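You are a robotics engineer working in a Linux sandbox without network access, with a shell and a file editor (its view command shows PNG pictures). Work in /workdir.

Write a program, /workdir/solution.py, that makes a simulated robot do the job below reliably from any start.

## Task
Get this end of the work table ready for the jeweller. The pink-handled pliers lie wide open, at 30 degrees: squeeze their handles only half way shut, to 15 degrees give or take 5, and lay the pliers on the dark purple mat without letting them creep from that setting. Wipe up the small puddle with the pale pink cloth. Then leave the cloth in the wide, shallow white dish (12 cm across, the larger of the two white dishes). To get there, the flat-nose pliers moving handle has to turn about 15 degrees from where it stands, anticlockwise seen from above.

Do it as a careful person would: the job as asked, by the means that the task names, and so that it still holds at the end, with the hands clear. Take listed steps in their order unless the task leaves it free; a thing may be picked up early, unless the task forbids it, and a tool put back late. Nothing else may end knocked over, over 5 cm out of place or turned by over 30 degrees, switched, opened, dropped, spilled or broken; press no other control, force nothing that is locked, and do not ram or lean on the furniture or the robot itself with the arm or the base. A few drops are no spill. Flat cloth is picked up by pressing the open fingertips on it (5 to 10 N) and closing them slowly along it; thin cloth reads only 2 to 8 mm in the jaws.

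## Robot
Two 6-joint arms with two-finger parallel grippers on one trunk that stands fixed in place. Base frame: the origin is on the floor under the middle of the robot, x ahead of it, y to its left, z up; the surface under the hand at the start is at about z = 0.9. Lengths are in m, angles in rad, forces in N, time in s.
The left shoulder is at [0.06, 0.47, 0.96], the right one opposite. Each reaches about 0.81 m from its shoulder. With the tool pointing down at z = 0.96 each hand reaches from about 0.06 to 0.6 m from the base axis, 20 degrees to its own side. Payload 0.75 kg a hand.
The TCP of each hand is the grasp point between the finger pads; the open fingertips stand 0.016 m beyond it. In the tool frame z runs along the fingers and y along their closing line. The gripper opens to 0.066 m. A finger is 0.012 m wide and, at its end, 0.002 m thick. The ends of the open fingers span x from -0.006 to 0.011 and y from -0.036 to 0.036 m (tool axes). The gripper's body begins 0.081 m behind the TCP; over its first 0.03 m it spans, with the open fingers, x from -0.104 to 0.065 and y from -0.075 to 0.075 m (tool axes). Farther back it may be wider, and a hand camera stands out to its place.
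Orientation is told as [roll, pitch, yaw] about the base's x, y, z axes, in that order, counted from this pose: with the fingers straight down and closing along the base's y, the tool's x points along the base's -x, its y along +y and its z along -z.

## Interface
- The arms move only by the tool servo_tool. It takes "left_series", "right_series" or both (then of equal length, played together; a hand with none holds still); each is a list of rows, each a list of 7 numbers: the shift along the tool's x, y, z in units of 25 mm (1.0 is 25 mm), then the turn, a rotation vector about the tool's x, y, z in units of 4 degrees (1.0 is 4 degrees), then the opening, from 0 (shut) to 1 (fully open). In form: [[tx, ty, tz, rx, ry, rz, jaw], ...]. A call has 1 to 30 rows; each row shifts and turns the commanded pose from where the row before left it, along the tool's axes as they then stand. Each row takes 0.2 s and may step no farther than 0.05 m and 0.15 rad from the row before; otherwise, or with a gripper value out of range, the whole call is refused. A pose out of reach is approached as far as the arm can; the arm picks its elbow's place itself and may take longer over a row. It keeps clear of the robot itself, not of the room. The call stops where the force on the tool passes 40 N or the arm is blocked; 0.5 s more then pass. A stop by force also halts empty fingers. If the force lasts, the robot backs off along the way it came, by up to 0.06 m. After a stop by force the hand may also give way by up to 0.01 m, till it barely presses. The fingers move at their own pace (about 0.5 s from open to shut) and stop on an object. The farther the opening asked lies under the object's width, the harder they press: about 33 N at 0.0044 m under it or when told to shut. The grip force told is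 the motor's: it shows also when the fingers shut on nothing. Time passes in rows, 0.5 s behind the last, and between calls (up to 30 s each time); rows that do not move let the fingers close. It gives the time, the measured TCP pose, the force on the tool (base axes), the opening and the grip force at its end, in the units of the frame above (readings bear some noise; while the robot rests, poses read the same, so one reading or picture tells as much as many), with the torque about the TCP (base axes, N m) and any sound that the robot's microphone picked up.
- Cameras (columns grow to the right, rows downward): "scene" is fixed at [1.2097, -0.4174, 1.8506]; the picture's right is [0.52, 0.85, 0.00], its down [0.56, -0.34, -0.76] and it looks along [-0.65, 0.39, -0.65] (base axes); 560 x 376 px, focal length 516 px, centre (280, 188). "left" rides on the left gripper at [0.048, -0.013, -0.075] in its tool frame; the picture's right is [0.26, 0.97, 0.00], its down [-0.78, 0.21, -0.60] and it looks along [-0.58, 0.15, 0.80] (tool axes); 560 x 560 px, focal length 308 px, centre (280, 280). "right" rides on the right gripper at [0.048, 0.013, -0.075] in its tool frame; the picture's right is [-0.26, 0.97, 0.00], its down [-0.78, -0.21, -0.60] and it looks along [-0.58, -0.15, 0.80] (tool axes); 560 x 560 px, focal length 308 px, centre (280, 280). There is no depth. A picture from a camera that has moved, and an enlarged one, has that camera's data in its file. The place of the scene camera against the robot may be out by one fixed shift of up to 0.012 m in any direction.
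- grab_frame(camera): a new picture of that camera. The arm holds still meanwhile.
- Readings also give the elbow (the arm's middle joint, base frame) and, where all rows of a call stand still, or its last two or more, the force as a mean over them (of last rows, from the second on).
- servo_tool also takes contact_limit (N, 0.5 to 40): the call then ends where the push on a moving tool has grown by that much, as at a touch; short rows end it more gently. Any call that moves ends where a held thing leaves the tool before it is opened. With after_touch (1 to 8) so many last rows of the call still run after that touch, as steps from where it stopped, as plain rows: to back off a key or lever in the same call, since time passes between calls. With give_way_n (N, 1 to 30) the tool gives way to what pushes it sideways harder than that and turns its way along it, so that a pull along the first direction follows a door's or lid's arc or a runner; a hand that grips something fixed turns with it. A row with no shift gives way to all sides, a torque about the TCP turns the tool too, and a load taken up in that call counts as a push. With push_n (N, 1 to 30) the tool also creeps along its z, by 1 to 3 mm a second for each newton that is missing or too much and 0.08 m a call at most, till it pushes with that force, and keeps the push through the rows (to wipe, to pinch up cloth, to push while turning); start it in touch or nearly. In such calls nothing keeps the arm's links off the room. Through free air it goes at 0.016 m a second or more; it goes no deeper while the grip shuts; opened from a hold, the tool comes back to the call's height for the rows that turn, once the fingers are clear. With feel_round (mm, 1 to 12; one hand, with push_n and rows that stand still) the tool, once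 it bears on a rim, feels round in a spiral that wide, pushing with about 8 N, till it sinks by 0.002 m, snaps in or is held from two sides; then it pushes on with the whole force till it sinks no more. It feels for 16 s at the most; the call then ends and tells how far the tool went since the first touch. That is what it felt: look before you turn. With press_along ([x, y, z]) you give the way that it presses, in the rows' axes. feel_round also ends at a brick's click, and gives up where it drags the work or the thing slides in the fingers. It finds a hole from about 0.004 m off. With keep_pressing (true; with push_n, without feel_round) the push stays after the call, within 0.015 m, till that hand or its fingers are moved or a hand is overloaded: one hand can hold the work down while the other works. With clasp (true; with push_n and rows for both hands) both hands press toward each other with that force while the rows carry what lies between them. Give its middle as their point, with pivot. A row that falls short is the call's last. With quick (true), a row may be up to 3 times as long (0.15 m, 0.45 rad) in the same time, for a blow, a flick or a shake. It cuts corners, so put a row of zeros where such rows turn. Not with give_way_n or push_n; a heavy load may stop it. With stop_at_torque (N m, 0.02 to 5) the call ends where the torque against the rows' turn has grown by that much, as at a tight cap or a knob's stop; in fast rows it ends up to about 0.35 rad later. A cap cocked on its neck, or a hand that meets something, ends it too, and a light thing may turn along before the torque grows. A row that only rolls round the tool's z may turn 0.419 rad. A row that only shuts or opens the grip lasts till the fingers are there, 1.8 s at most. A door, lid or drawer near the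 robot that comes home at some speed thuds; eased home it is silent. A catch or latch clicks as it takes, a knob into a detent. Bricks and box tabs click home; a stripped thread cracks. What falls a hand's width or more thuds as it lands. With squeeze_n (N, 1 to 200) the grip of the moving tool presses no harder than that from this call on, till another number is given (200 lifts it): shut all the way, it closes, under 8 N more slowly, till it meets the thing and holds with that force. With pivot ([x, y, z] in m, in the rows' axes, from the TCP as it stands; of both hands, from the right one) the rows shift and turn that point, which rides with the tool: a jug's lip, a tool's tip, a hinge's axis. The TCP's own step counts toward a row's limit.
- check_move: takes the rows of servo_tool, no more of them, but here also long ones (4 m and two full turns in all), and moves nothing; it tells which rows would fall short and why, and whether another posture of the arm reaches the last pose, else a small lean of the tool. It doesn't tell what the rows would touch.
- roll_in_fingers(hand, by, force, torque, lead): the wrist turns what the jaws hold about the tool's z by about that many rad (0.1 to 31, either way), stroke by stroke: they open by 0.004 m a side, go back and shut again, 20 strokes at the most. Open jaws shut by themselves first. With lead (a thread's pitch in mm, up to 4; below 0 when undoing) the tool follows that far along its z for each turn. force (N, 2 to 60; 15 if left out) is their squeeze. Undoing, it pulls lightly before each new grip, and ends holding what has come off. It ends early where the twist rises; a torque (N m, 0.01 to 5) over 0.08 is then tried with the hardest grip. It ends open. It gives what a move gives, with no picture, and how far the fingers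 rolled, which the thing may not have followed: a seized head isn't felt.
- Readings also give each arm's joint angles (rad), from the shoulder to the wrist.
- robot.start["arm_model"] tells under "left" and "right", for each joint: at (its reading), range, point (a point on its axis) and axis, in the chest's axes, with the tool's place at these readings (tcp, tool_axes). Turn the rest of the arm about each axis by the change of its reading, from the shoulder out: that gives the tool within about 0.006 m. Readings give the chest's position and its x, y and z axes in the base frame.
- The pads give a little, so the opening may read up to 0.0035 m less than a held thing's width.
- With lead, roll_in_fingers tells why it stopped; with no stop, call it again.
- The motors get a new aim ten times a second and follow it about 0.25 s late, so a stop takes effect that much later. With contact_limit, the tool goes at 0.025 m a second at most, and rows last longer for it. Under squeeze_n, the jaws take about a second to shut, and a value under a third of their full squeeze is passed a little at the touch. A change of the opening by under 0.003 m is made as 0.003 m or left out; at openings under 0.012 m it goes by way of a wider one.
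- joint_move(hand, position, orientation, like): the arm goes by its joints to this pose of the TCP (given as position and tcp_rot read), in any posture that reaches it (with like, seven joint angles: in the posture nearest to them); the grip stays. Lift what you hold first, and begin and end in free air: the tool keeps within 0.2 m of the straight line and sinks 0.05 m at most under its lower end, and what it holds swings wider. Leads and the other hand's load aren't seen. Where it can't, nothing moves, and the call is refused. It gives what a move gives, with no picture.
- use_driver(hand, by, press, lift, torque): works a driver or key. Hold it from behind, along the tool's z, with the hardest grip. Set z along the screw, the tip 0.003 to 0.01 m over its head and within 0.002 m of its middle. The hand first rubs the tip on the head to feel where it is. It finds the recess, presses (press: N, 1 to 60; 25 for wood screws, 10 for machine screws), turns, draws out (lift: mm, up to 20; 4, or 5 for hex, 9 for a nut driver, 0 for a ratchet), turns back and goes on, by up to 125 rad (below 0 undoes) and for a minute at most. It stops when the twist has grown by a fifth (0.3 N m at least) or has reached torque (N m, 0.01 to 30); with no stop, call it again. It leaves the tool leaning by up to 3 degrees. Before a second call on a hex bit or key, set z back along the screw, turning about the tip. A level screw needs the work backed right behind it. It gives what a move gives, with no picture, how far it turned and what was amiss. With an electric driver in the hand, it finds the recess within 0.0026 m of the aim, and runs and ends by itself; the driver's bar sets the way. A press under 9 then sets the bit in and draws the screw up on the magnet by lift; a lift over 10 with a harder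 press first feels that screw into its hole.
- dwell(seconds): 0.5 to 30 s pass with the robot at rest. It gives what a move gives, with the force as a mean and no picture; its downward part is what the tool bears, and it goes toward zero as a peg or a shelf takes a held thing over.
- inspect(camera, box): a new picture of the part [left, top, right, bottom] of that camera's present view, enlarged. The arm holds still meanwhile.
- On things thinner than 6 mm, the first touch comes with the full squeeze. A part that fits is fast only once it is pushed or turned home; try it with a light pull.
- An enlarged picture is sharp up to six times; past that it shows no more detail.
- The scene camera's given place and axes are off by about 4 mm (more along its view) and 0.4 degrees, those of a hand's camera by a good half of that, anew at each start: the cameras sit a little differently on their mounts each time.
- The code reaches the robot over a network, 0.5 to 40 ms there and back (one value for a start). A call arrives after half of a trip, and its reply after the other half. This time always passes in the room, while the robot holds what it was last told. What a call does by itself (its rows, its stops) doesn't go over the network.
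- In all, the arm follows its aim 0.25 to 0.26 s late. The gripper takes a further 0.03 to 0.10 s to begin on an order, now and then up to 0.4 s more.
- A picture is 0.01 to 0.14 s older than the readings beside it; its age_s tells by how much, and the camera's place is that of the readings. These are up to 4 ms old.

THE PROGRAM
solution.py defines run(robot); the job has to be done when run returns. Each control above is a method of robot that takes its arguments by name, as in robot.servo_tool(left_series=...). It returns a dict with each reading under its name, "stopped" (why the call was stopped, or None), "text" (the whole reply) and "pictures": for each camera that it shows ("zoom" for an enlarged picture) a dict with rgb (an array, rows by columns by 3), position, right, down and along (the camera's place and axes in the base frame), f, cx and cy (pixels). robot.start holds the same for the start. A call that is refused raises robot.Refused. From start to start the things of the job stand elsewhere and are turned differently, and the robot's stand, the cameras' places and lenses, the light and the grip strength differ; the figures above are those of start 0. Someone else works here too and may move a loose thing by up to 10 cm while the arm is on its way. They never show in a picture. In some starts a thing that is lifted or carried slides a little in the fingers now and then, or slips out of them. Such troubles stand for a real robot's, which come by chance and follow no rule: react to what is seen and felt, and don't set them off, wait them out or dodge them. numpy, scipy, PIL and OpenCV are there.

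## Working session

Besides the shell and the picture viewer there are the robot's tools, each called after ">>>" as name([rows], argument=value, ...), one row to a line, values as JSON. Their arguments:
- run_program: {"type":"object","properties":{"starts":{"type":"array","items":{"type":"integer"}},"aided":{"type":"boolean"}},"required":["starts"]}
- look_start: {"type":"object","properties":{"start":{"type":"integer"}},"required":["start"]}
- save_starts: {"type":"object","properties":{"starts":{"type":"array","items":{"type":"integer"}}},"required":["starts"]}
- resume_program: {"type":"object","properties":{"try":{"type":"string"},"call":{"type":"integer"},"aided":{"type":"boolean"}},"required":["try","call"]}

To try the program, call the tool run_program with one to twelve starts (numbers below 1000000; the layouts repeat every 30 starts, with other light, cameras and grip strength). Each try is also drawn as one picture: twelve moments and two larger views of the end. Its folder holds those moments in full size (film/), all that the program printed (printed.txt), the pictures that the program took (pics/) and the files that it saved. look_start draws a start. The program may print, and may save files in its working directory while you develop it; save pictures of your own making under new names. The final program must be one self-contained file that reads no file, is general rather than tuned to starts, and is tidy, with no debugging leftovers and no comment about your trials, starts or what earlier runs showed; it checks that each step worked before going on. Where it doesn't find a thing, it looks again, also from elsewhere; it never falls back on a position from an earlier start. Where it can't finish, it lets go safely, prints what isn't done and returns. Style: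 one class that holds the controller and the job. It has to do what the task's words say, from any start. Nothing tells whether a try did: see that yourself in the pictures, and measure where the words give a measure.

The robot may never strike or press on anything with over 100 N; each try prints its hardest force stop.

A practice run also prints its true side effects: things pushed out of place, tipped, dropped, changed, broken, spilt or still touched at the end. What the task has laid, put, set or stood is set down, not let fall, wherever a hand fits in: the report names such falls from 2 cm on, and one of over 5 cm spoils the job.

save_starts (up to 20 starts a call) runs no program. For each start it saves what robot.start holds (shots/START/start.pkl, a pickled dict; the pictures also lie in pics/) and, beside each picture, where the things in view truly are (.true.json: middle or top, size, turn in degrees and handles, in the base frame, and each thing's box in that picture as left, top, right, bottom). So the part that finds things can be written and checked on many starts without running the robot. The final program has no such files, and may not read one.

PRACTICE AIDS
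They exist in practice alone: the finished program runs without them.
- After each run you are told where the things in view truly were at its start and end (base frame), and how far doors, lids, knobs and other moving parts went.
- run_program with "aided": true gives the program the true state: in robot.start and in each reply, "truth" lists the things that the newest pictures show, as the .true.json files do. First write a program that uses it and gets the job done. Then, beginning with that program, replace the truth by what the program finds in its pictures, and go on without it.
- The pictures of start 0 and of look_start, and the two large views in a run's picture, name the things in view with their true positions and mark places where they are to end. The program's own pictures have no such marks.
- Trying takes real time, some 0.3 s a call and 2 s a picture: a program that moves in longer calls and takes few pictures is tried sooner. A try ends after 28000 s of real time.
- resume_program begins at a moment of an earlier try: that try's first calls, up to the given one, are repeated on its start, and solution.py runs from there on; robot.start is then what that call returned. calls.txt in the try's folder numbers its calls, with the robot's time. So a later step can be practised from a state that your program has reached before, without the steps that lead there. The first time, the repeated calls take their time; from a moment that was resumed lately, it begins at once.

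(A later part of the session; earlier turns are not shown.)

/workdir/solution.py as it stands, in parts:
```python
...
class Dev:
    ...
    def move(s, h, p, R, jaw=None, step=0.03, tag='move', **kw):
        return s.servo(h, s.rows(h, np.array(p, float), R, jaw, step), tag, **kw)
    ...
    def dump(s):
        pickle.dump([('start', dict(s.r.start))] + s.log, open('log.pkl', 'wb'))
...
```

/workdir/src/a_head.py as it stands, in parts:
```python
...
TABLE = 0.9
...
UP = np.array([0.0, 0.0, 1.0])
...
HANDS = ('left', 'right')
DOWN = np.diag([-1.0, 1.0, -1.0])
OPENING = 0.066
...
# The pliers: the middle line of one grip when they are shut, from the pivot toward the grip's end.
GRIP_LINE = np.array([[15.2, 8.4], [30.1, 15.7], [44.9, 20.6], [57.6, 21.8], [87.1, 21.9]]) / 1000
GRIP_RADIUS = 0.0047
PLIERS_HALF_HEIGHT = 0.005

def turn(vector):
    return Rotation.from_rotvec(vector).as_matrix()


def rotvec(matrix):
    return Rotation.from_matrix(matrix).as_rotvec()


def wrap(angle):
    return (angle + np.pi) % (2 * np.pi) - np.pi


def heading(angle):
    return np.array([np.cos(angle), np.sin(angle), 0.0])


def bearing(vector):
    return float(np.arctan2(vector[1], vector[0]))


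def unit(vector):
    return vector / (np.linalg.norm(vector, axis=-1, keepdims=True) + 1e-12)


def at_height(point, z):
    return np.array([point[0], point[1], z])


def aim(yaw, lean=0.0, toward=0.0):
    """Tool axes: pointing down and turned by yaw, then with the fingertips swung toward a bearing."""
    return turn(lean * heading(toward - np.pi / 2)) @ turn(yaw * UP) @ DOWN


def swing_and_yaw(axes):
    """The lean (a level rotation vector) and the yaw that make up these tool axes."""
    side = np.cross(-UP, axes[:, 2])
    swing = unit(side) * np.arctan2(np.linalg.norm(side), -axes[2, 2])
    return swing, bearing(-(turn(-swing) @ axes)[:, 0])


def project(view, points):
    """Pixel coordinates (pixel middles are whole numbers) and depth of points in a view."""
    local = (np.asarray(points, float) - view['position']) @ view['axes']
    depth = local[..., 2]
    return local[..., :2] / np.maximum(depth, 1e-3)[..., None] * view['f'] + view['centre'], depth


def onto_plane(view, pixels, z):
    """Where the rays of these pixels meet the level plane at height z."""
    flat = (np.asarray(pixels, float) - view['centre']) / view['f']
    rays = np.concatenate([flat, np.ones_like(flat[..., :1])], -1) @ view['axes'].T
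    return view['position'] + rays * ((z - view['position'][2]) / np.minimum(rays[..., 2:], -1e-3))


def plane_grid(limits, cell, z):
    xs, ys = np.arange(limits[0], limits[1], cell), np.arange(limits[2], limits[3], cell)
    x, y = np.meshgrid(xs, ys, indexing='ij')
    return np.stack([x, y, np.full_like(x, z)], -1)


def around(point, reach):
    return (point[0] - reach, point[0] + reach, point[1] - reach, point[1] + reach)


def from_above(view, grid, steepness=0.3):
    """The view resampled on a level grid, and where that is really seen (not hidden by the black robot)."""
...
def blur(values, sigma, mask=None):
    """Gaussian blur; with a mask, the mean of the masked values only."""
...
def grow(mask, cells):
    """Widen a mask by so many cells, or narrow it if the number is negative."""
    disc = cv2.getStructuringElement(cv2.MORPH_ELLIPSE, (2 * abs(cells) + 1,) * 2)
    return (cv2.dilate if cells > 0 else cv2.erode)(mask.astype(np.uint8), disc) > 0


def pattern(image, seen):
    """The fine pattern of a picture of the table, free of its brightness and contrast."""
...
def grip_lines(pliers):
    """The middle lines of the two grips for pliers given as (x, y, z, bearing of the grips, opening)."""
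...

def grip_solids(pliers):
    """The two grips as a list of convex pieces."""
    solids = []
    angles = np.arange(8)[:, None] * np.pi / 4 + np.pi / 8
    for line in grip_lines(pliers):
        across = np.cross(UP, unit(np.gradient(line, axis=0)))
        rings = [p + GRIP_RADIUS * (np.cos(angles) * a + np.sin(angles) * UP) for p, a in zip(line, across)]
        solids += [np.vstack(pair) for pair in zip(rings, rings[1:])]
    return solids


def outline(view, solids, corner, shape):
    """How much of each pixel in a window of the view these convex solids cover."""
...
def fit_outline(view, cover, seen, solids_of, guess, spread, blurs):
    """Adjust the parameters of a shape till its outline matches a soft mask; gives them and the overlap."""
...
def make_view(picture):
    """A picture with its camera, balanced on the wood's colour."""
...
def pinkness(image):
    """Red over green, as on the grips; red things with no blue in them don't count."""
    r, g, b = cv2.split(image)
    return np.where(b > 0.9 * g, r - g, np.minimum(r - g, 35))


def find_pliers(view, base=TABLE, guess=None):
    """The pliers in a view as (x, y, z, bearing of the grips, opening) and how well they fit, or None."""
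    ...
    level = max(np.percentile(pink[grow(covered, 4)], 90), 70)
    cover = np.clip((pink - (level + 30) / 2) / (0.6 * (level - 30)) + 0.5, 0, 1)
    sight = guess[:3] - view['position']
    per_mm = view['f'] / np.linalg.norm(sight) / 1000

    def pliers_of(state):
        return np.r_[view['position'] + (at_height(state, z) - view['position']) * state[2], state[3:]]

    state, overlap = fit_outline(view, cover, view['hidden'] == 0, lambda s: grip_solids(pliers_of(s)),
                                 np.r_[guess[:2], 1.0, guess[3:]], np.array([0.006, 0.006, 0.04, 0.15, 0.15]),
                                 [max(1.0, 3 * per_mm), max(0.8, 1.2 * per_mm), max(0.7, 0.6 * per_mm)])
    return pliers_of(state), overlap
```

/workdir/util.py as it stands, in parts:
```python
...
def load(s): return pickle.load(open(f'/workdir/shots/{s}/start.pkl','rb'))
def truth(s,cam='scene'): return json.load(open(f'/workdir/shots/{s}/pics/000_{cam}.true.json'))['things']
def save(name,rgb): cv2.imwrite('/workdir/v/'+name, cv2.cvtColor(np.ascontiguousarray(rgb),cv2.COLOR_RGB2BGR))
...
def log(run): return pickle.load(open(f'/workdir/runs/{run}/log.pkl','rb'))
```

View /workdir/v/a.png

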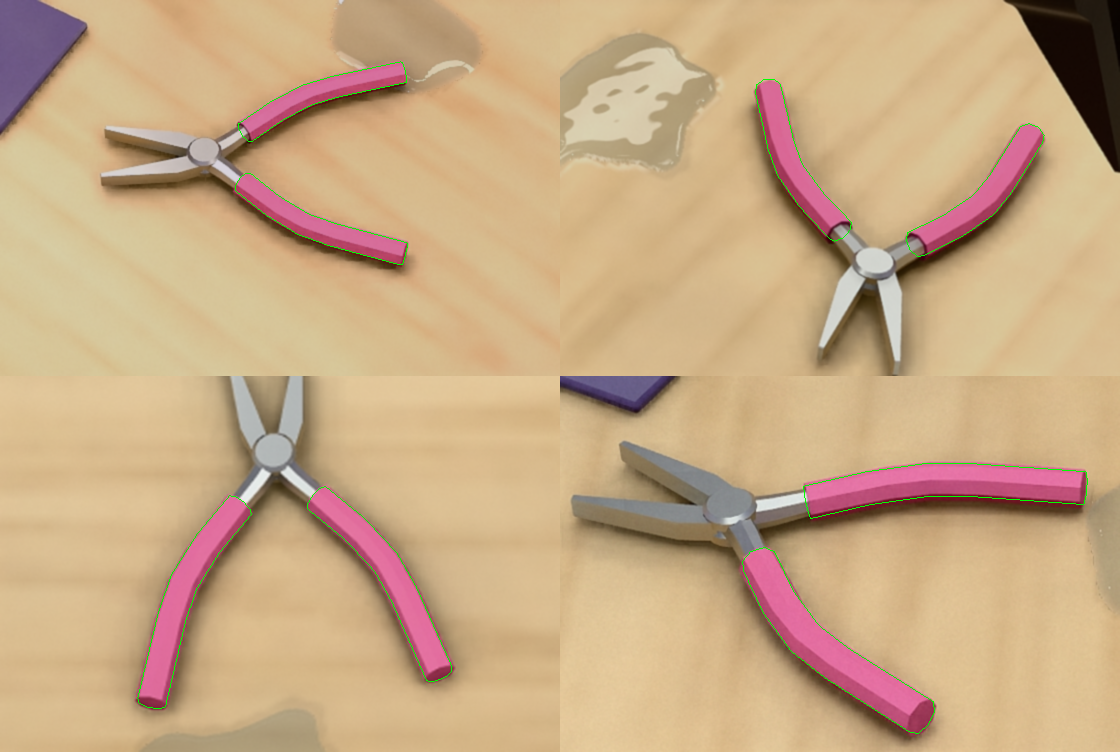

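```bash
cd /workdir; cat > t8.py <<'E'
from util import log,load,truth,save,grid as ggrid
exec(open('src/a_head.py').read())
from scipy.optimize import least_squares
np.set_printoptions(precision=2,suppress=True,linewidth=200)
D=[]
for run,px,k in (('006_start1',(204,150),.996),('006_start12',(314,263),1.001),('006_start22',(273,76),1.001),('006_start26',(171,128),1.002),('003_start4',(281,96),1.0)):
    L=dict(log(run)); v=make_view(L['pliers' if 'pliers' in L else 'zoom']['pictures']['zoom']); p,_=find_pliers(v)
    pink=pinkness(v['image']); level=np.percentile(pink[pink>70],60)
    cover=np.clip((pink-(level+30)/2)/(0.6*(level-30))+0.5,0,1)
    piv=onto_plane(v,px,0.910); piv[2]=0.905
    D.append((v,cover,piv,p[3]))
def solids(pl,line,rw,rh):
    out=[]; ang=np.arange(8)[:,None]*np.pi/4+np.pi/8
    for side in (1,-1):
        l=pl[:3]+np.c_[line*[1,side],np.zeros(len(line))]@turn((pl[3]+side*pl[4]/2)*UP).T
        ac=np.cross(UP,unit(np.gradient(l,axis=0)))
        rings=[p+(w*np.cos(ang)*a+rh*np.sin(ang)*UP) for p,a,w in zip(l,ac,rw)]
        out+=[np.vstack(q) for q in zip(rings,rings[1:])]
    return out
def shanks(pl):
    out=[]; ang=np.arange(8)[:,None]*np.pi/4+np.pi/8
    for side in (1,-1):
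        l=pl[:3]+np.array([[0,0,0],[0.0155,side*0.0085,0]])@turn((pl[3]+side*pl[4]/2)*UP).T
        a=np.cross(UP,unit(l[1]-l[0])); out.append(np.vstack([p+0.004*(np.cos(ang)*a+np.sin(ang)*UP) for p in l]))
    return out
def unpack(x):
    line=np.array([[x[0],x[1]],[30,x[2]],[44,x[3]],[58,x[4]],[x[5],x[6]]])/1000
    return line,np.array([x[7],x[7],x[7],(x[7]+x[8])/2,x[8]])/1000,x[9]/1000
def f(x):
    line,rw,rh=unpack(x); r=[]
    for i,(v,cover,piv,yaw) in enumerate(D):
        e=x[10+3*i:13+3*i]; pl=np.r_[piv+[e[0]/1000,e[1]/1000,0],yaw+e[2]/50,np.radians(30)]
        ok=outline(v,shanks(np.r_[piv,yaw,np.radians(30)]),np.zeros(2),cover.shape)<0.1
        r.append(blur((cover-outline(v,solids(pl,line,rw,rh),np.zeros(2),cover.shape))*ok,2)[::2,::2].ravel()); r.append(e[:2]*4)
    return np.concatenate(r)
x=np.r_[15.2,8.4,15.7,20.6,21.8,87.1,21.9,4.7,4.7,4.7,np.zeros(15)]
for it in range(6):
    r=f(x); J=np.stack([(f(x+d)-f(x-d))/0.6 for d in np.eye(len(x))*0.3],1); x=x-np.linalg.lstsq(J,r,rcond=None)[0]; print((r**2).sum())
print(x)
E
python3 t8.py
```

```text
1354.0024080078101
404.59108153387666
205.79702545068136
183.89119770783427
182.1155315744848
181.10926978960137
[18.53  8.39 13.82 19.31 21.42 87.63 22.17  4.62  4.79  5.26 -0.04  0.28  0.45  1.08  0.51  0.14 -0.05 -0.34  0.05 -0.51 -0.49  0.23 -0.11 -0.32 -0.16]
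```

```bash
cd /workdir; cat > t9.py <<'E'
from util import log,load,truth,save,grid as ggrid
exec(open('src/a_head.py').read())
np.set_printoptions(precision=2,suppress=True,linewidth=200)
for h in HANDS:
    out={-1:[],1:[]}
    for s in range(50):
        st=load(s); v=make_view(st['pictures'][h]); R=Rotation.from_euler('xyz',st[h+'_tcp_rot']).as_matrix()@DOWN; t=np.array(st[h+'_position'])
        v['position']=R.T@(v['position']-t); v['axes']=R.T@v['axes']
        rows,cols=np.nonzero(v['image'].max(2)<95); dark=np.c_[cols,rows]
        for side in (-1,1):
            N=np.array([0.007,side*st[h+'_gripper_width']/2,0.015])
            c=project(v,N)[0]; d=unit(project(v,N+[0.001,0,0.001])[0]-c)
            near=dark[np.linalg.norm(dark-c,axis=1)<30]
            a=near[np.argsort(near@d)[-20:]].mean(0)
            if np.linalg.norm(a-c)>22: continue
            f=(a-v['centre'])/v['f']; ray=v['axes']@np.r_[f,1]; P=v['position']+ray*(0.015-v['position'][2])/ray[2]
            out[side].append(P*1000)
    for side in (-1,1): o=np.array(out[side]); print(h,side,len(o),np.median(o,0),o.mean(0),o.std(0))
E
python3 t9.py
```

```text
left -1 49 [  8.16 -35.34  15.  ] [  7.84 -35.34  15.  ] [1.79 1.34 0.  ]
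left 1 50 [ 7.86 33.93 15.  ] [ 7.65 34.29 15.  ] [1.86 1.62 0.  ]
right -1 50 [  8.62 -34.26  15.  ] [  8.25 -34.23  15.  ] [1.6  1.64 0.  ]
right 1 48 [ 8.62 34.15 15.  ] [ 8.42 34.25 15.  ] [1.62 1.31 0.  ]
```

```bash
cd /workdir; python3 - <<'E'
s=open('src/a_head.py').read()
s=s.replace("""GRIP_LINE = np.array([[15.2, 8.4], [30.1, 15.7], [44.9, 20.6], [57.6, 21.8], [87.1, 21.9]]) / 1000
GRIP_RADIUS = 0.0047
""","""GRIP_LINE = np.array([[18.5, 8.4], [30.0, 13.8], [44.0, 19.3], [58.0, 21.4], [87.6, 22.2]]) / 1000
GRIP_HALF_WIDTH = 0.0043
""")
s=s.replace('''def grip_solids(pliers):
    """The two grips as a list of convex pieces."""
    solids = []
    angles = np.arange(8)[:, None] * np.pi / 4 + np.pi / 8
    for line in grip_lines(pliers):
        across = np.cross(UP, unit(np.gradient(line, axis=0)))
        rings = [p + GRIP_RADIUS * (np.cos(angles) * a + np.sin(angles) * UP) for p, a in zip(line, across)]
        solids += [np.vstack(pair) for pair in zip(rings, rings[1:])]
    return solids
''','''def tube(line):
    """An eight-sided tube as thick as a grip along a level line, as a list of convex pieces."""
    angles = np.arange(8)[:, None] * np.pi / 4 + np.pi / 8
    wide, high = np.array([GRIP_HALF_WIDTH, PLIERS_HALF_HEIGHT]) / np.cos(np.pi / 8)
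    across = np.cross(UP, unit(np.gradient(line, axis=0)))
    rings = [p + wide * np.cos(angles) * a + high * np.sin(angles) * UP for p, a in zip(line, across)]
    return [np.vstack(pair) for pair in zip(rings, rings[1:])]


def grip_solids(pliers):
    return [piece for line in grip_lines(pliers) for piece in tube(line)]


def shank_solids(pliers):
    return [piece for line in grip_lines(pliers) for piece in tube(np.array([pliers[:3], line[0]]))]
''')
i=s.index("    state, overlap = fit_outline(view, cover, view['hidden'] == 0")
s=s[:i]+'''    state, seen = np.r_[guess[:2], 1.0, guess[3:]], view['hidden'] == 0
    for blurs in ([max(1.0, 3 * per_mm), max(0.8, 1.5 * per_mm)], [max(0.7, 0.7 * per_mm)]):
        state, overlap = fit_outline(view, cover, seen, lambda s: grip_solids(pliers_of(s)), state,
                                     np.array([0.006, 0.006, 0.04, 0.15, 0.15]), blurs)
        # Seen from the jaws' side, the steel shanks hide the near ends of the grips.
        if (pliers_of(state)[:3] - view['position']) @ heading(state[3]) > 0:
            seen = seen & (outline(view, shank_solids(pliers_of(state)), np.zeros(2), pink.shape) < 0.5)
    return pliers_of(state), overlap


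def shifted(view, rotation, shift):
    return dict(view, axes=turn(rotation) @ view['axes'], position=view['position'] + shift)


def match_to_map(view, scene_views, search):
    """Correct a hand camera's pose so that its picture lies on the scene camera's; gives it and the likeness."""
    prior = view
    height = view['position'][2] - TABLE
    middle = view['position'] + at_height(view['axes'][:, 2], 0) * height * 0.8
    total, likeness = np.zeros(6), 0.0
    finest = float(np.clip(height / 130, 0.0011, 0.002))
    for cell, rounds in ((0.004, 7), ((0.004 * finest) ** 0.5, 5), (finest, 4)):
        grid = plane_grid(around(middle, 1.15 * height + search), cell, TABLE)
        chart, charted = np.zeros(grid.shape, np.float32), np.zeros(grid.shape[:2], bool)
        for scene in scene_views:
            image, seen = from_above(scene, grid)
            chart[seen] = image[seen]
            charted |= seen
        charted &= grow(chart[..., 0] - chart[..., 2] > 45, int(0.02 / cell))
        known = pattern(chart, charted)
        known_slopes = np.gradient(known, cell, axis=(0, 1))
        smooth = dict(view, image=blur(view['image'], 0.35 * cell * view['f'] / height))
        if cell == 0.004:
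            span = int(search / cell)
            scores = cv2.matchTemplate(np.pad(known, ((span, span), (span, span), (0, 0))),
                                       pattern(*from_above(smooth, grid)), cv2.TM_CCORR)
            total[3:5] = (np.array(np.unravel_index(scores.argmax(), scores.shape)) - span) * cell
        for _ in range(rounds):
            smooth = shifted(dict(prior, image=smooth['image']), total[:3], total[3:])
            image, seen = from_above(smooth, grid)
            both = grow(seen & charted, -3)
            if both.sum() < 200:
                return prior, 0.0
            own = pattern(image, seen)
            agree, own_power, known_power = cv2.split(blur(
                cv2.merge([(own * known).sum(2), (own ** 2).sum(2), (known ** 2).sum(2)]), 7, both))
            likeness = np.clip(agree / np.sqrt(own_power * known_power + 1e-6), 0, 1)[both]
            rays = grid[both] - smooth['position']
            weight = likeness * unit(rays)[:, 2] ** 2
            # How a seen point slides on the table as the camera turns and shifts.
            moves = np.stack([np.cross(axis, rays) for axis in np.eye(3)]
                             + [np.broadcast_to(axis, rays.shape) for axis in np.eye(3)], -1)
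            slides = moves[:, :2] - (rays[:, :2] / rays[:, 2:])[..., None] * moves[:, 2:]
            slopes = np.stack([(a + b)[both] / 2 for a, b in zip(np.gradient(own, cell, axis=(0, 1)), known_slopes)], -1)
            jacobian = ((slopes @ slides) * weight[:, None, None]).reshape(-1, 6)
            miss = ((own - known)[both] * weight[:, None]).ravel()
            pull = np.array([300.0] * 3 + [3000.0] * 3)
            total += 1.3 * np.linalg.solve(jacobian.T @ jacobian + np.diag(pull), jacobian.T @ miss - pull * total)
    return shifted(prior, total[:3], total[3:]), float(np.average(likeness, weights=unit(rays)[:, 2] ** 4))
'''
open('src/a_head.py','w').write(s)
E
cat > t1.py <<'E'
import sys,time
from util import log,load,truth,save,grid as ggrid
exec(open('src/a_head.py').read())
np.set_printoptions(precision=1,suppress=True,linewidth=200)
L=log(sys.argv[1])
sv=[make_view(p) for p in [L[0][1]['pictures']['scene']]+[r['pictures']['zoom'] for t,r in L if t=='zoom']]
p,q=find_pliers(sv[2]); print(p*[1000,1000,1000,57.3,57.3],q)
st={}
for tag,r in L[1:]:
    st.update(r)
    for c,p in r['pictures'].items():
        if c in('left','right'):
            t=time.time(); v=make_view(p); cur,q=match_to_map(v,sv,0.05); t=time.time()-t
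            dR=cur['axes']@v['axes'].T; tcp=np.array(st[c+'_position'])
            dt=cur['position']+dR@(tcp-v['position'])-tcp
            sh=np.array([0.06,0.47 if c=='left' else -0.47]); Q=turn(-bearing(tcp[:2]-sh)*UP)
            pl=find_pliers(cur) if c=='right' else None
            print(f'{tag:36s} q={q:.2f}',np.degrees(Q@rotvec(dR)),dt*1000,f'{t:.1f}s', '' if pl is None else (pl[0]*[1000,1000,1000,57.3,57.3],round(pl[1],2)))
E
python3 t1.py 004_start20
```

```text
[ 504.2 -174.   890.8   74.8   30.7] 0.9360402226448059
right [ 0.4   -0.193  1.08 ] 0 0.0   q=0.87 [-2.7 -3.2  0.6] [ 2.7 17.3 -5.2] 2.0s (array([ 513.2, -185.5,  889.2,   76.1,   32.4]), 0.9)
right [ 0.48  -0.193  1.02 ] 0 10    q=0.80 [-2.1 -3.5  1.1] [ 2.8 11.9  0.4] 1.7s (array([ 503.2, -185.3,  900.8,   74.4,   30.9]), 0.92)
right [ 0.48  -0.193  0.97 ] 0 0     q=0.71 [-1.9 -4.1  1.4] [ 3.4 11.4 -0.5] 1.5s (array([ 503.1, -185.6,  902. ,   74.5,   31. ]), 0.93)
right [ 0.48  -0.193  1.02 ] 70 0    q=0.84 [-2.1 -3.4  0.5] [-0.4 13.6 -3.9] 1.8s (array([ 502.8, -184.4,  900.8,   74.7,   30.6]), 0.93)
right [ 0.48  -0.193  1.02 ] 140 0   q=0.85 [-2.  -3.2  0.8] [-1.4 11.  -4.6] 1.7s (array([ 502.8, -184.9,  901.8,   75. ,   29.9]), 0.94)
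right [ 0.48  -0.193  1.02 ] 0 0     q=0.78 [-2.1 -3.6  1.3] [ 3.7 11.7 -3.7] 1.4s (array([ 503.1, -185.8,  901.5,   74.6,   30.6]), 0.93)
right [ 0.48  -0.193  1.02 ] -90 0   q=0.77 [-3.1 -3.3  1.1] [ 2.7  9.  -5.3] 1.6s (array([ 502.8, -186.3,  900.2,   74.7,   29.9]), 0.93)
right [ 0.36  -0.213  1.02 ] -90 0   q=0.80 [-3.4 -2.5  1.1] [ 6.4 13.5 -5.6] 1.5s (array([ 510.7, -184.7,  893.6,   78.2,   37.2]), 0.88)
right [ 0.36  -0.213  1.02 ] 0 0     q=0.82 [-2.7 -3.   1. ] [ 4.9 16.7 -3.6] 1.3s 
right [ 0.36  -0.213  0.97 ] 0 0     q=0.83 [-2.8 -3.6  1.2] [ 4.5 16.4 -1.2] 1.4s 
right [ 0.4   -0.023  1.02 ] 45 20   q=0.81 [-2.1 -3.3  1. ] [-1.1 15.7  1.8] 1.7s 
right [ 0.3   -0.293  1.1  ] 0 0     q=0.90 [-2.2 -3.8  1.1] [ 6.6 16.8 -3. ] 1.8s (array([575.5, -98.2, 906.3, 218.3,   3. ]), 0.78)
left [0.36  0.037 1.07 ] 0 15        q=0.83 [-0.7 -2.   2.5] [ 1.9 -4.  -2. ] 2.0s 
left [0.39  0.007 1.   ] -50 20      q=0.79 [-1.2 -1.9  2.8] [ 1.1 -8.1  1.8] 1.6s 
left [0.39  0.007 0.96 ] -50 20      q=0.75 [-2.  -2.8  1.8] [ 3.8 -6.8  2.4] 1.3s 
left [ 0.44  -0.033  1.   ] -50 40   q=0.81 [-1.8 -1.7  2.1] [-0.8 -7.1  3.2] 1.4s 
left [0.33  0.067 1.02 ] -50 0       q=0.83 [ 0.2 -2.8  2.6] [ 3.  -9.6 -4.6] 1.6s 
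```

```bash
cd /workdir; cat > src/b_core.py <<'E'


class Job:
    """The controller and the job."""

    def __init__(self, robot):
        self.robot = robot
        self.state = dict(robot.start)
        self.command = {hand: self.reading(hand) for hand in HANDS}
        self.jaw = {hand: min(OPENING, self.state[hand + '_gripper_width']) for hand in HANDS}
        self.error = {hand: (np.eye(3), np.zeros(3)) for hand in HANDS}     # true pose against the reading
        self.located = set()
        self.mount = {}
        self.map = []
        self.shoulder, self.links = {}, {}
        for hand in HANDS:
            model = robot.start['arm_model'][hand]
            points = np.array([model['point'][1], model['point'][3], model['point'][5], model['tcp']])
            self.shoulder[hand] = np.array(self.state['chest position']) + points[0]
            self.links[hand] = np.linalg.norm(np.diff(points, axis=0), axis=1)

    # ---- readings and motion

    def note(self, reply):
        self.state.update(reply)
        return reply

    def reading(self, hand):
        return (np.array(self.state[hand + '_position']),
                Rotation.from_euler('xyz', self.state[hand + '_tcp_rot']).as_matrix() @ DOWN)

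    def width(self, hand):
        return self.state[hand + '_gripper_width']

    def pose(self, hand):
        """Where the hand truly is, in the map's frame."""
        (position, axes), (rotation, shift) = self.reading(hand), self.error[hand]
        return position + shift, rotation @ axes

    def for_motors(self, hand, position, axes):
        rotation, shift = self.error[hand]
        return position - shift, rotation.T @ axes

    def outward(self, hand, position):
        return bearing(position - self.shoulder[hand])

    def between(self, hand, start, end, step):
        """Poses on a straight way whose turn stays within the wrist's range."""
        swings, yaws = [], []
        for position, axes in (start, end):
            swing, yaw = swing_and_yaw(axes)
            outward = self.outward(hand, position - self.links[hand][2] * axes[:, 2])
            swings.append(swing)
            yaws.append(outward + wrap(yaw - outward))
        angle = abs(yaws[1] - yaws[0]) + np.linalg.norm(swings[1] - swings[0])
        count = int(max(1, np.ceil(np.linalg.norm(end[0] - start[0]) / step), np.ceil(angle / min(0.14, 5 * step))))
        return [(start[0] + (end[0] - start[0]) * t,
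                 turn(swings[0] + (swings[1] - swings[0]) * t) @ turn((yaws[0] + (yaws[1] - yaws[0]) * t) * UP) @ DOWN)
                for t in np.arange(1, count + 1) / count]

    def play(self, hand, poses, jaws=None, **options):
        """Command these poses (as the motors count them) one row each; gives why it stopped, if it did."""
        jaws = [self.jaw[hand]] * len(poses) if jaws is None else jaws
        for first in range(0, len(poses), 30):
            rows = []
            for (position, axes), jaw in zip(poses[first:first + 30], jaws[first:first + 30]):
                last, last_axes = self.command[hand]
                rows.append([*(last_axes.T @ (position - last) / 0.025).tolist(),
                             *(np.degrees(rotvec(last_axes.T @ axes)) / 4).tolist(),
                             float(np.clip(jaw / OPENING, 0, 1))])
                self.command[hand], self.jaw[hand] = (position, axes), jaw
            stopped = self.note(self.robot.servo_tool(**{hand + '_series': rows}, **options))['stopped']
            astray = np.linalg.norm(self.command[hand][0] - self.reading(hand)[0]) > 0.03
            if stopped or astray or 'push_n' in options:
                self.command[hand] = self.reading(hand)
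            if stopped:
                return stopped
        return None

    def go(self, hand, position, axes, step=0.03, **options):
        return self.play(hand, self.between(hand, self.command[hand], self.for_motors(hand, position, axes), step),
                         **options)

    def nudge(self, hand, shift, rotation=np.eye(3), step=0.02, **options):
        """Move the command by so much, whatever the arm's lag."""
        position, axes = self.command[hand]
        return self.play(hand, self.between(hand, (position, axes), (position + shift, rotation @ axes), step),
                         **options)

    def settle(self, hand, position, axes, within=0.0015):
        """Work off what the soft joints leave of a move."""
        for _ in range(4):
            now, now_axes = self.pose(hand)
            shift, rotation = position - now, rotvec(axes @ now_axes.T)
            if np.linalg.norm(shift * [1, 1, 0.25]) < within and np.linalg.norm(rotation) < 10 * within:
                return
            self.nudge(hand, shift * [0.9, 0.9, 0.7], turn(0.8 * rotation))

    def set_jaw(self, hand, opening, rows=1, **options):
        jaws = list(np.linspace(self.jaw[hand], opening, rows + 1)[1:])
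        return self.play(hand, [self.command[hand]] * rows, jaws, **options)

    def press(self, hand, force, rows):
        return self.play(hand, [self.command[hand]] * rows, push_n=force)

    # ---- pictures

    def scene_view(self, point=None, reach=0.1):
        """A new picture from the scene camera, enlarged round a point if one is given."""
        if point is None:
            return make_view(self.note(self.robot.grab_frame(camera='scene'))['pictures']['scene'])
        whole = self.map[0]
        corners = project(whole, [point + [a * reach, b * reach, 0] for a in (-1, 1) for b in (-1, 1)])[0]
        size = np.array(whole['image'].shape[1::-1])
        low = np.clip(corners.min(0), 0, size - 40)
        high = np.clip(corners.max(0), low + 40, size)
        reply = self.note(self.robot.inspect(camera='scene', box=[int(v) for v in (*low, *high)]))
        return make_view(reply['pictures']['zoom'])

    def hand_view(self, hand):
        """A new picture from a hand's camera, posed by the readings and the known errors."""
        view = make_view(self.note(self.robot.grab_frame(camera=hand))['pictures'][hand])
        position, axes = self.reading(hand)
        view.update(position=axes.T @ (view['position'] - position), axes=axes.T @ view['axes'])
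        if hand not in self.mount and self.width(hand) > 0.04:
            shift = mount_error(view, self.width(hand))
            if shift is not None:
                self.mount[hand] = shift
        position, axes = self.pose(hand)
        return dict(view, position=position + axes @ (view['position'] + self.mount.get(hand, 0.0)),
                    axes=axes @ view['axes'])

    def correct(self, hand, view, better):
        """Take the better pose of a hand's camera as a measure of that hand's error."""
        position, axes = self.pose(hand)
        rotation = better['axes'] @ view['axes'].T
        read_position, read_axes = self.reading(hand)
        self.error[hand] = (rotation @ axes @ read_axes.T,
                            better['position'] + rotation @ (position - view['position']) - read_position)

    def look(self, hand):
        """A hand's picture, matched to the map."""
        view = self.hand_view(hand)
        better, likeness = match_to_map(view, self.map, 0.012 if hand in self.located else 0.056)
        self.log('look', hand, round(likeness, 2), np.degrees(rotvec(better['axes'] @ view['axes'].T)), (better['position'] - view['position']) * 1000)
        if likeness < 0.45:
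            return view
        self.correct(hand, view, better)
        self.located.add(hand)
        return better
E
cat >> src/a_head.py <<'E'


def mount_error(view, width):
    """How far a hand's camera (posed in the tool's frame) is from its given place, told by the open fingertips."""
    rows, columns = np.nonzero(view['image'].max(2) < 95)
    dark = np.c_[columns, rows]
    slopes, misses = [], []
    for side in (-1, 1):
        tip = np.array([0.008, side * (width / 2 + 0.0013), 0.015])
        expected = project(view, tip)[0]
        slope = (project(view, tip + 0.001 * np.eye(3))[0] - expected).T
        near = dark[np.linalg.norm(dark - expected, axis=1) < 30]
        if len(near) < 100:
            return None
        found = near[np.argsort(near @ slope @ [1, 0, 1])[-20:]].mean(0)
        if np.linalg.norm(found - expected) > 22:
            return None
        slopes.append(slope)
        misses.append(found - expected)
    return -np.linalg.lstsq(np.vstack(slopes), np.concatenate(misses), rcond=None)[0] / 1000


def span_across_grips(opening, along):
    """The width over both grips, so far behind the pivot."""
    line = grip_lines(np.array([0, 0, 0, 0, opening]))[0]
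    edge = line + GRIP_HALF_WIDTH * np.cross(UP, unit(np.gradient(line, axis=0)))
    return 2 * float(np.interp(along, edge[:, 0], edge[:, 1]))
E
cat > src/dev.py <<'E'


import pickle as _pk
np.set_printoptions(precision=1, suppress=True, linewidth=200)
_LOG = []
_TXT = open('dev.txt', 'w')
def _log(self, *a):
    print(f"[{self.state['time_s']:.0f}s #{len(_LOG)}]", *a, file=_TXT, flush=True)
Job.log = _log
class _Rec:
    def __init__(s, r): s.r = r; s.start = r.start; s.Refused = r.Refused; _LOG.append(('start', {}, dict(r.start)))
    def __getattr__(s, n):
        def f(**k):
            rep = getattr(s.r, n)(**k); _LOG.append((n, k, rep))
            if rep.get('stopped'): print('      STOP', len(_LOG) - 1, n, rep['stopped'], file=_TXT, flush=True)
            return rep
        return f
def T(job, name, key='centre'):
    for n, k, rep in reversed(_LOG):
        for o in rep.get('truth', []):
            if o['name'] == name and key in o: return o
def show(job, h, tag=''):
    p, R = job.pose(h); sw, yaw = swing_and_yaw(R); s = job.state
    m = T(job, 'flat-nose pliers moving handle'); b = T(job, 'flat-nose pliers')
    job.log(tag, 'p', p * 1000, 'swing', np.degrees(sw[:2]), 'yaw %.1f' % np.degrees(yaw), 'F', s[h + '_ft_force'], 'w %.1f g %.1f' % (job.width(h) * 1000, s[h + '_grip_force']),
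            '' if m is None or b is None else f"TRUE piv {m['pivot']} open {m['now']} yaw {b['yaw']} tilt {b['tilt']}")
def pl(p): return 'None' if p is None else f"{p[0] * [1000, 1000, 1000, 57.3, 57.3]} q={p[1]:.2f}"
def run(robot):
    try:
        main(_Rec(robot))
    finally:
        _pk.dump(_LOG, open('log.pkl', 'wb'))
E
cat > exp.py <<'E'
def main(robot):
    j = Job(robot); h = 'right'
    j.map = [make_view(robot.start['pictures']['scene'])]
    p, q = find_pliers(j.map[0])
    j.map.append(j.scene_view(at_height(p, TABLE) + [-0.03, 0.04, 0], 0.24))
    j.map.append(j.scene_view(at_height(p, TABLE) + 0.03 * heading(p[3]), 0.12))
    r = find_pliers(j.map[-1]); j.log(pl(r)); p = r[0]
    flip = FLIP
    def target(p, z):
        R = aim(p[3] + (np.pi if not flip else 0))
        edge = 0.0105 if not flip else 0.004
        return at_height(p[:3] + (0.023 - edge) * heading(p[3]), z), R
    for z in (1.0, 0.965, 0.945):
        P, R = target(p, z)
        j.go(h, P, R); j.settle(h, P, R, 0.003); show(j, h, 'hover')
        v = j.look(h); r = find_pliers(v); j.log(pl(r), j.mount[h] * 1000)
        better = dict(v, position=v['position'] + (0.905 - r[0][2]) * UP); j.correct(h, v, better); p = r[0]
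    P, R = target(p, 0.935); j.log('target', P * 1000)
    j.go(h, P, R); j.settle(h, P, R); show(j, h, 'low')
    for k in range(3):
        j.press(h, 2, 5); show(j, h, 'press'); j.log([l for l in j.state['text'].split('\n') if not l.startswith(('left', 'right_', 'chest'))])
    def measure():
        v = j.hand_view(h); r = find_pliers(v, guess=at_height(p, 0.905).tolist() + list(p[3:]) if False else np.r_[p[:2], 0.905, p[3:]])
        P, R = j.pose(h); loc = R.T @ (r[0][:3] - P)
        j.log('   ', pl(r), 'pivot in tool', loc * 1000)
        return r[0]
    p = measure()
    for w in (56, 52, 48, 44, 40):
        j.set_jaw(h, w / 1000, 3); show(j, h, f'jaw {w}'); p = measure()
    j.set_jaw(h, 0.06); show(j, h, 'open')
    P, R = j.pose(h); j.go(h, at_height(P, 0.99), R); show(j, h, 'up')
    v = j.look(h); r = find_pliers(v); j.log(pl(r))
E
cat src/a_head.py src/b_core.py src/dev.py exp.py > solution.py; echo "FLIP=0" >> solution.py
```

```text
(no output)
```

>>> run_program(starts=[5], aided=true)

```text
start 5: the program ran to its end; ended at 46 s after 30 calls; force stops 0; side effects: none; picture: runs/007_start5/film.png
truly, at the start (base frame, m): flat-nose pliers moving handle middle [0.532, -0.159, 0.905], turned to 30.0 degrees (shut 0.0, open 30.0); flat-nose pliers middle [0.491, -0.164, 0.905], turned -90.0 degrees; bead mat top [0.345, -0.273, 0.904], turned 176.0 degrees; polishing cloth middle [0.388, 0.007, 0.901], its own corners [[0.461, 0.085, 0.902], [0.314, 0.079, 0.902], [0.316, -0.068, 0.901], [0.463, -0.061, 0.901]], 100% lying open; drip dish top [0.612, 0.122, 0.904], turned -82.0 degrees; plain ring middle [0.42, 0.13, 0.903], turned -180.0 degrees; plain ring middle [0.47, 0.13, 0.903], turned -180.0 degrees; bead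 mat middle [0.345, -0.273, 0.902], turned 176.0 degrees; ring reducing press ram middle [0.47, 0.31, 1.037], slid to -0.0 (shut 0.0, open 0.046); ring reducing press lever middle [0.5, 0.284, 1.203], turned to -0.0 degrees (shut 0.0, open 65.0); drip dish middle [0.612, 0.122, 0.911], turned -82.0 degrees; glass bead middle [0.571, 0.323, 0.909], turned 161.0 degrees; glass bead middle [0.57, 0.339, 0.909], turned -178.0 degrees; glass bead middle [0.589, 0.322, 0.909], turned 176.0 degrees
truly, at the end (base frame, m): flat-nose pliers moving handle middle [0.532, -0.158, 0.905], turned to 24.7 degrees (shut 0.0, open 30.0); flat-nose pliers middle [0.493, -0.164, 0.905], turned -93.0 degrees; bead mat top [0.345, -0.273, 0.904], turned 176.0 degrees; polishing cloth middle [0.388, 0.007, 0.901], its own corners [[0.461, 0.085, 0.902], [0.314, 0.079, 0.902], [0.316, -0.068, 0.901], [0.463, -0.061, 0.901]], 100% lying open; drip dish top [0.612, 0.122, 0.904], turned -82.0 degrees; bead mat middle [0.345, -0.273, 0.902], turned 176.0 degrees; plain ring middle [0.42, 0.13, 0.903], turned -180.0 degrees; plain ring middle [0.47, 0.13, 0.903], turned -180.0 degrees; chasing hammer middle [0.75, -0.019, 0.914], turned -176.0 degrees; drip dish middle [0.612, 0.122, 0.911], turned -82.0 degrees; ring reducing press ram middle [0.47, 0.31, 1.037], slid to -0.0 (shut 0.0, open 0.046); ring reducing press lever middle [0.5, 0.284, 1.203], turned to -0.0 degrees (shut 0.0, open 65.0); steel bench block middle [0.77, 0.13, 0.915], turned 0.0 degrees; glass bead middle [0.571, 0.323, 0.909], turned 161.0 degrees; glass bead middle [0.57, 0.339, 0.909], turned -178.0 degrees; glass bead middle [0.589, 0.322, 0.909], turned 176.0 degrees
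truly, parts that move: flat-nose pliers moving handle turns from 0 (shut) to 30 (open) degrees: 30 at the start, 24.7 to 30 on the way, 24.7 at the end; ring reducing press ram slides from 0 (shut) to 46 (open) mm: -0 at the start, -0 to -0 on the way, -0 at the end; ring reducing press lever turns from 0 (shut) to 65 (open) degrees: -0 at the start, -0 to -0 on the way, -0 at the end
```

```bash
cd /workdir; cat $(ls -d runs/* | tail -1)/dev.txt
```

```text
[0s #3] [ 503.1 -176.2  902.4   74.6   30.7] q=0.91
[10s #5] hover p [ 507.2 -164.  1000.5] swing [0.1 0.2] yaw -105.5 F [-24.4, -15.8, -8.7] w 65.9 g 0.1 TRUE piv [0.5, -0.188, 0.905] open 30.0 yaw -90.0 tilt 0
[10s #6] look right 0.84 [ 1.7 -1.3 -0.1] [-2.2 13.   2.8]
[10s #6] [ 503.2 -176.1  906.2   75.    29.5] q=0.95 [-1.3  1.2  2.6]
[17s #8] hover p [ 506.4 -163.9  954.4] swing [-0.4  0.9] yaw -105.0 F [23.3, 16.8, 3.9] w 65.9 g 0.0 TRUE piv [0.5, -0.188, 0.905] open 30.0 yaw -90.0 tilt 0
[17s #9] look right 0.8 [-0.5 -0.2 -0.4] [ 1.1  0.8 -0.8]
[17s #9] [ 502.5 -176.5  903.3   74.5   29.6] q=0.95 [-1.3  1.2  2.6]
[22s #10] hover p [ 506.4 -163.4  938.4] swing [-0.5  0.7] yaw -105.4 F [14.9, 10.1, 3.6] w 65.9 g 0.1 TRUE piv [0.5, -0.188, 0.905] open 30.0 yaw -90.0 tilt 0
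[22s #11] look right 0.77 [-0.7  0.1 -0.2] [ 0.6  0.9 -2.6]
[22s #11] [ 502.1 -176.4  902.    74.3   29.4] q=0.95 [-1.3  1.2  2.6]
[22s #11] target [ 505.4 -164.4  935. ]
[28s #14] low p [ 505.4 -163.7  932.6] swing [ 0.2 -0.2] yaw -105.7 F [22.0, 15.6, 2.4] w 65.9 g 0.1 TRUE piv [0.5, -0.188, 0.905] open 30.0 yaw -90.0 tilt 0
[29s #15] press p [ 505.1 -164.1  926.2] swing [ 0.3 -0.2] yaw -105.7 F [21.0, 12.9, 2.3] w 65.9 g 0.1 TRUE piv [0.5, -0.188, 0.905] open 30.0 yaw -90.0 tilt 0
[29s #15] ['time_s: 29.0', "right joints allow a turn about the tool's z of: [0.524, -5.411]"]
[30s #16] press p [ 505.5 -163.7  921.9] swing [ 0.5 -0.6] yaw -105.7 F [18.0, 12.6, 2.6] w 65.9 g 0.0 TRUE piv [0.5, -0.188, 0.905] open 30.0 yaw -90.0 tilt 0
[30s #16] ['time_s: 30.5', "right joints allow a turn about the tool's z of: [0.524, -5.411]"]
[32s #17] press p [ 505.6 -164.1  917.7] swing [ 0.6 -0.9] yaw -105.8 F [17.3, 10.9, 7.3] w 65.7 g 0.1 TRUE piv [0.5, -0.188, 0.905] open 30.0 yaw -90.0 tilt 0
[32s #17] ['time_s: 32.0', "right joints allow a turn about the tool's z of: [0.524, -5.411]"]
[32s #18]     [ 501.3 -175.5  905.1   74.4   29.3] q=0.96 pivot in tool [-12.3  -1.2  12.3]
[34s #19] jaw 56 p [ 505.5 -163.7  917.8] swing [ 0.8 -0.9] yaw -105.8 F [0.7, 1.6, -0.8] w 55.9 g 0.2 TRUE piv [0.5, -0.188, 0.905] open 30.0 yaw -90.0 tilt 0
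[34s #20]     [ 501.4 -175.6  905.1   74.4   29.5] q=0.96 pivot in tool [-12.8  -0.8  12.4]
[36s #21] jaw 52 p [ 505.5 -163.8  917.8] swing [ 0.8 -0.9] yaw -105.8 F [7.4, 3.6, 3.2] w 52.9 g 0.1 TRUE piv [0.5, -0.188, 0.905] open 30.0 yaw -90.0 tilt 0
[36s #22]     [ 501.4 -175.7  905.1   74.4   29.5] q=0.96 pivot in tool [-12.8  -0.9  12.4]
[38s #23] jaw 48 p [ 505.7 -163.8  917.7] swing [ 0.8 -0.9] yaw -105.8 F [7.1, 4.3, 2.5] w 47.0 g 0.0 TRUE piv [0.5, -0.188, 0.905] open 30.0 yaw -90.0 tilt 0
[38s #24]     [ 501.5 -175.7  905.2   74.5   29.4] q=0.96 pivot in tool [-12.8  -1.   12.3]
[41s #25] jaw 44 p [ 505.9 -163.9  917.6] swing [ 0.8 -1.1] yaw -105.8 F [16.5, 11.1, 4.9] w 44.0 g 0.1 TRUE piv [0.501, -0.188, 0.905] open 29.1 yaw -90.0 tilt 0
[41s #26]     [ 502.8 -175.9  905.1   74.6   28.5] q=0.95 pivot in tool [-12.7   0.1  12.2]
[43s #27] jaw 40 p [ 505.7 -165.   917.8] swing [ 0.6 -1. ] yaw -105.7 F [-1.1, -0.4, -2.1] w 41.0 g 0.1 TRUE piv [0.501, -0.188, 0.905] open 24.7 yaw -93.0 tilt 0
[43s #28]     [ 502.4 -176.   904.7   73.7   24.3] q=0.95 pivot in tool [-11.6  -0.4  12.9]
[45s #29] open p [ 505.  -164.6  918.4] swing [ 0.6 -0.7] yaw -105.8 F [-8.1, -4.9, -3.2] w 60.1 g 0.1 TRUE piv [0.501, -0.188, 0.905] open 24.7 yaw -93.0 tilt 0
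[46s #30] up p [ 503.4 -165.5  974.9] swing [-0.2  0.4] yaw -105.6 F [0.1, -0.4, -7.9] w 60.1 g 0.0 TRUE piv [0.501, -0.188, 0.905] open 24.7 yaw -93.0 tilt 0
[46s #31] look right 0.81 [ 2.7 -1.1  1. ] [-5.  -5.4  4.5]
[46s #31] [ 503.  -176.2  909.7   74.8   24.6] q=0.95
```

```bash
cd /workdir; cat > t10.py <<'E'
from util import log,load,truth,save,grid as ggrid
exec(open('src/a_head.py').read())
np.set_printoptions(precision=2,suppress=True,linewidth=200)
for s in (0,1,7,12,18):
    a,b=load(s),load(s+30); print(s,a['pictures']['scene']['position'],b['pictures']['scene']['position'],a['pictures']['scene']['f'],b['pictures']['scene']['f'],a['left_position'],b['left_position'])
for s in (20,22): print(load(s)['pictures']['scene']['position'])
def box(x0,x1,y0,y1,z0,z1): return np.array([[x,y,z] for x in(x0,x1) for y in(y0,y1) for z in(z0,z1)])
ims=[]
for s in (4,7,13,20,11,23):
    v=make_view(load(s)['pictures']['scene']); T={o['name']:o for o in truth(s)}
    # remove the camera's shift with the dish and the pliers
    p,_=find_pliers(v); pp=onto_plane(v,project(v,p[:3])[0],0.905); v['position']=v['position']+np.array(T['flat-nose pliers moving handle']['pivot'])-pp
    O=np.array([*T['ring reducing press ram']['centre'][:2],0.9])
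    c=project(v,O+[0,0,0.18])[0]; k=3
    im=cv2.warpAffine(np.clip(v['image'],0,255).astype(np.uint8),np.array([[k,0,200-k*c[0]],[0,k,330-k*c[1]]]),(400,640),flags=cv2.INTER_CUBIC)
    for B in (box(-.05,.05,-.055,.105,0,.018),box(-.02,.02,.055,.1,.018,.19),box(-.022,.022,-.022,.1,.125,.19)):
        q=(project(v,B+O)[0]-c)*k+[200,330]; cv2.polylines(im,[cv2.convexHull(q.astype(np.int32))],True,(255,0,0),1)
    q=(project(v,O+np.array([[.03,.025,.162],[.03,-.048,.364],[.03,-.063,.405]]))[0]-c)*k+[200,330]
    for x in q: cv2.circle(im,tuple(x.astype(int)),3,(0,255,0),-1)
    ims.append(im)
save('a.png',cv2.resize(ggrid(ims,6),None,fx=.7,fy=.7,interpolation=cv2.INTER_AREA))
E
python3 t10.py
```

```text
0 [ 1.21 -0.42  1.85] [ 1.58 -0.37  1.78] 516.5 516.5 [0.26, 0.1288, 1.115] [0.2665, 0.1149, 1.073]
1 [ 0.98 -0.64  1.79] [ 1.24 -0.01  1.53] 516.5 503.5 [0.287, 0.0434, 1.0717] [0.2835, 0.0611, 1.0715]
7 [0.81 0.68 1.55] [ 0.83 -0.53  1.58] 516.5 516.5 [0.3959, 0.4704, 1.0687] [0.2857, 0.0518, 1.1009]
12 [-0.15 -0.44  1.54] [0.72 0.59 1.49] 425.3 438.7 [0.2838, 0.0618, 1.0718] [0.2889, 0.0291, 1.0714]
18 [ 1.33 -0.12  1.57] [0.82 0.48 1.63] 446.3 416.6 [0.2716, 0.1028, 1.0723] [0.2698, 0.1074, 1.0724]
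[ 0.42 -0.69  1.54]
[0.43 0.42 1.88]
```

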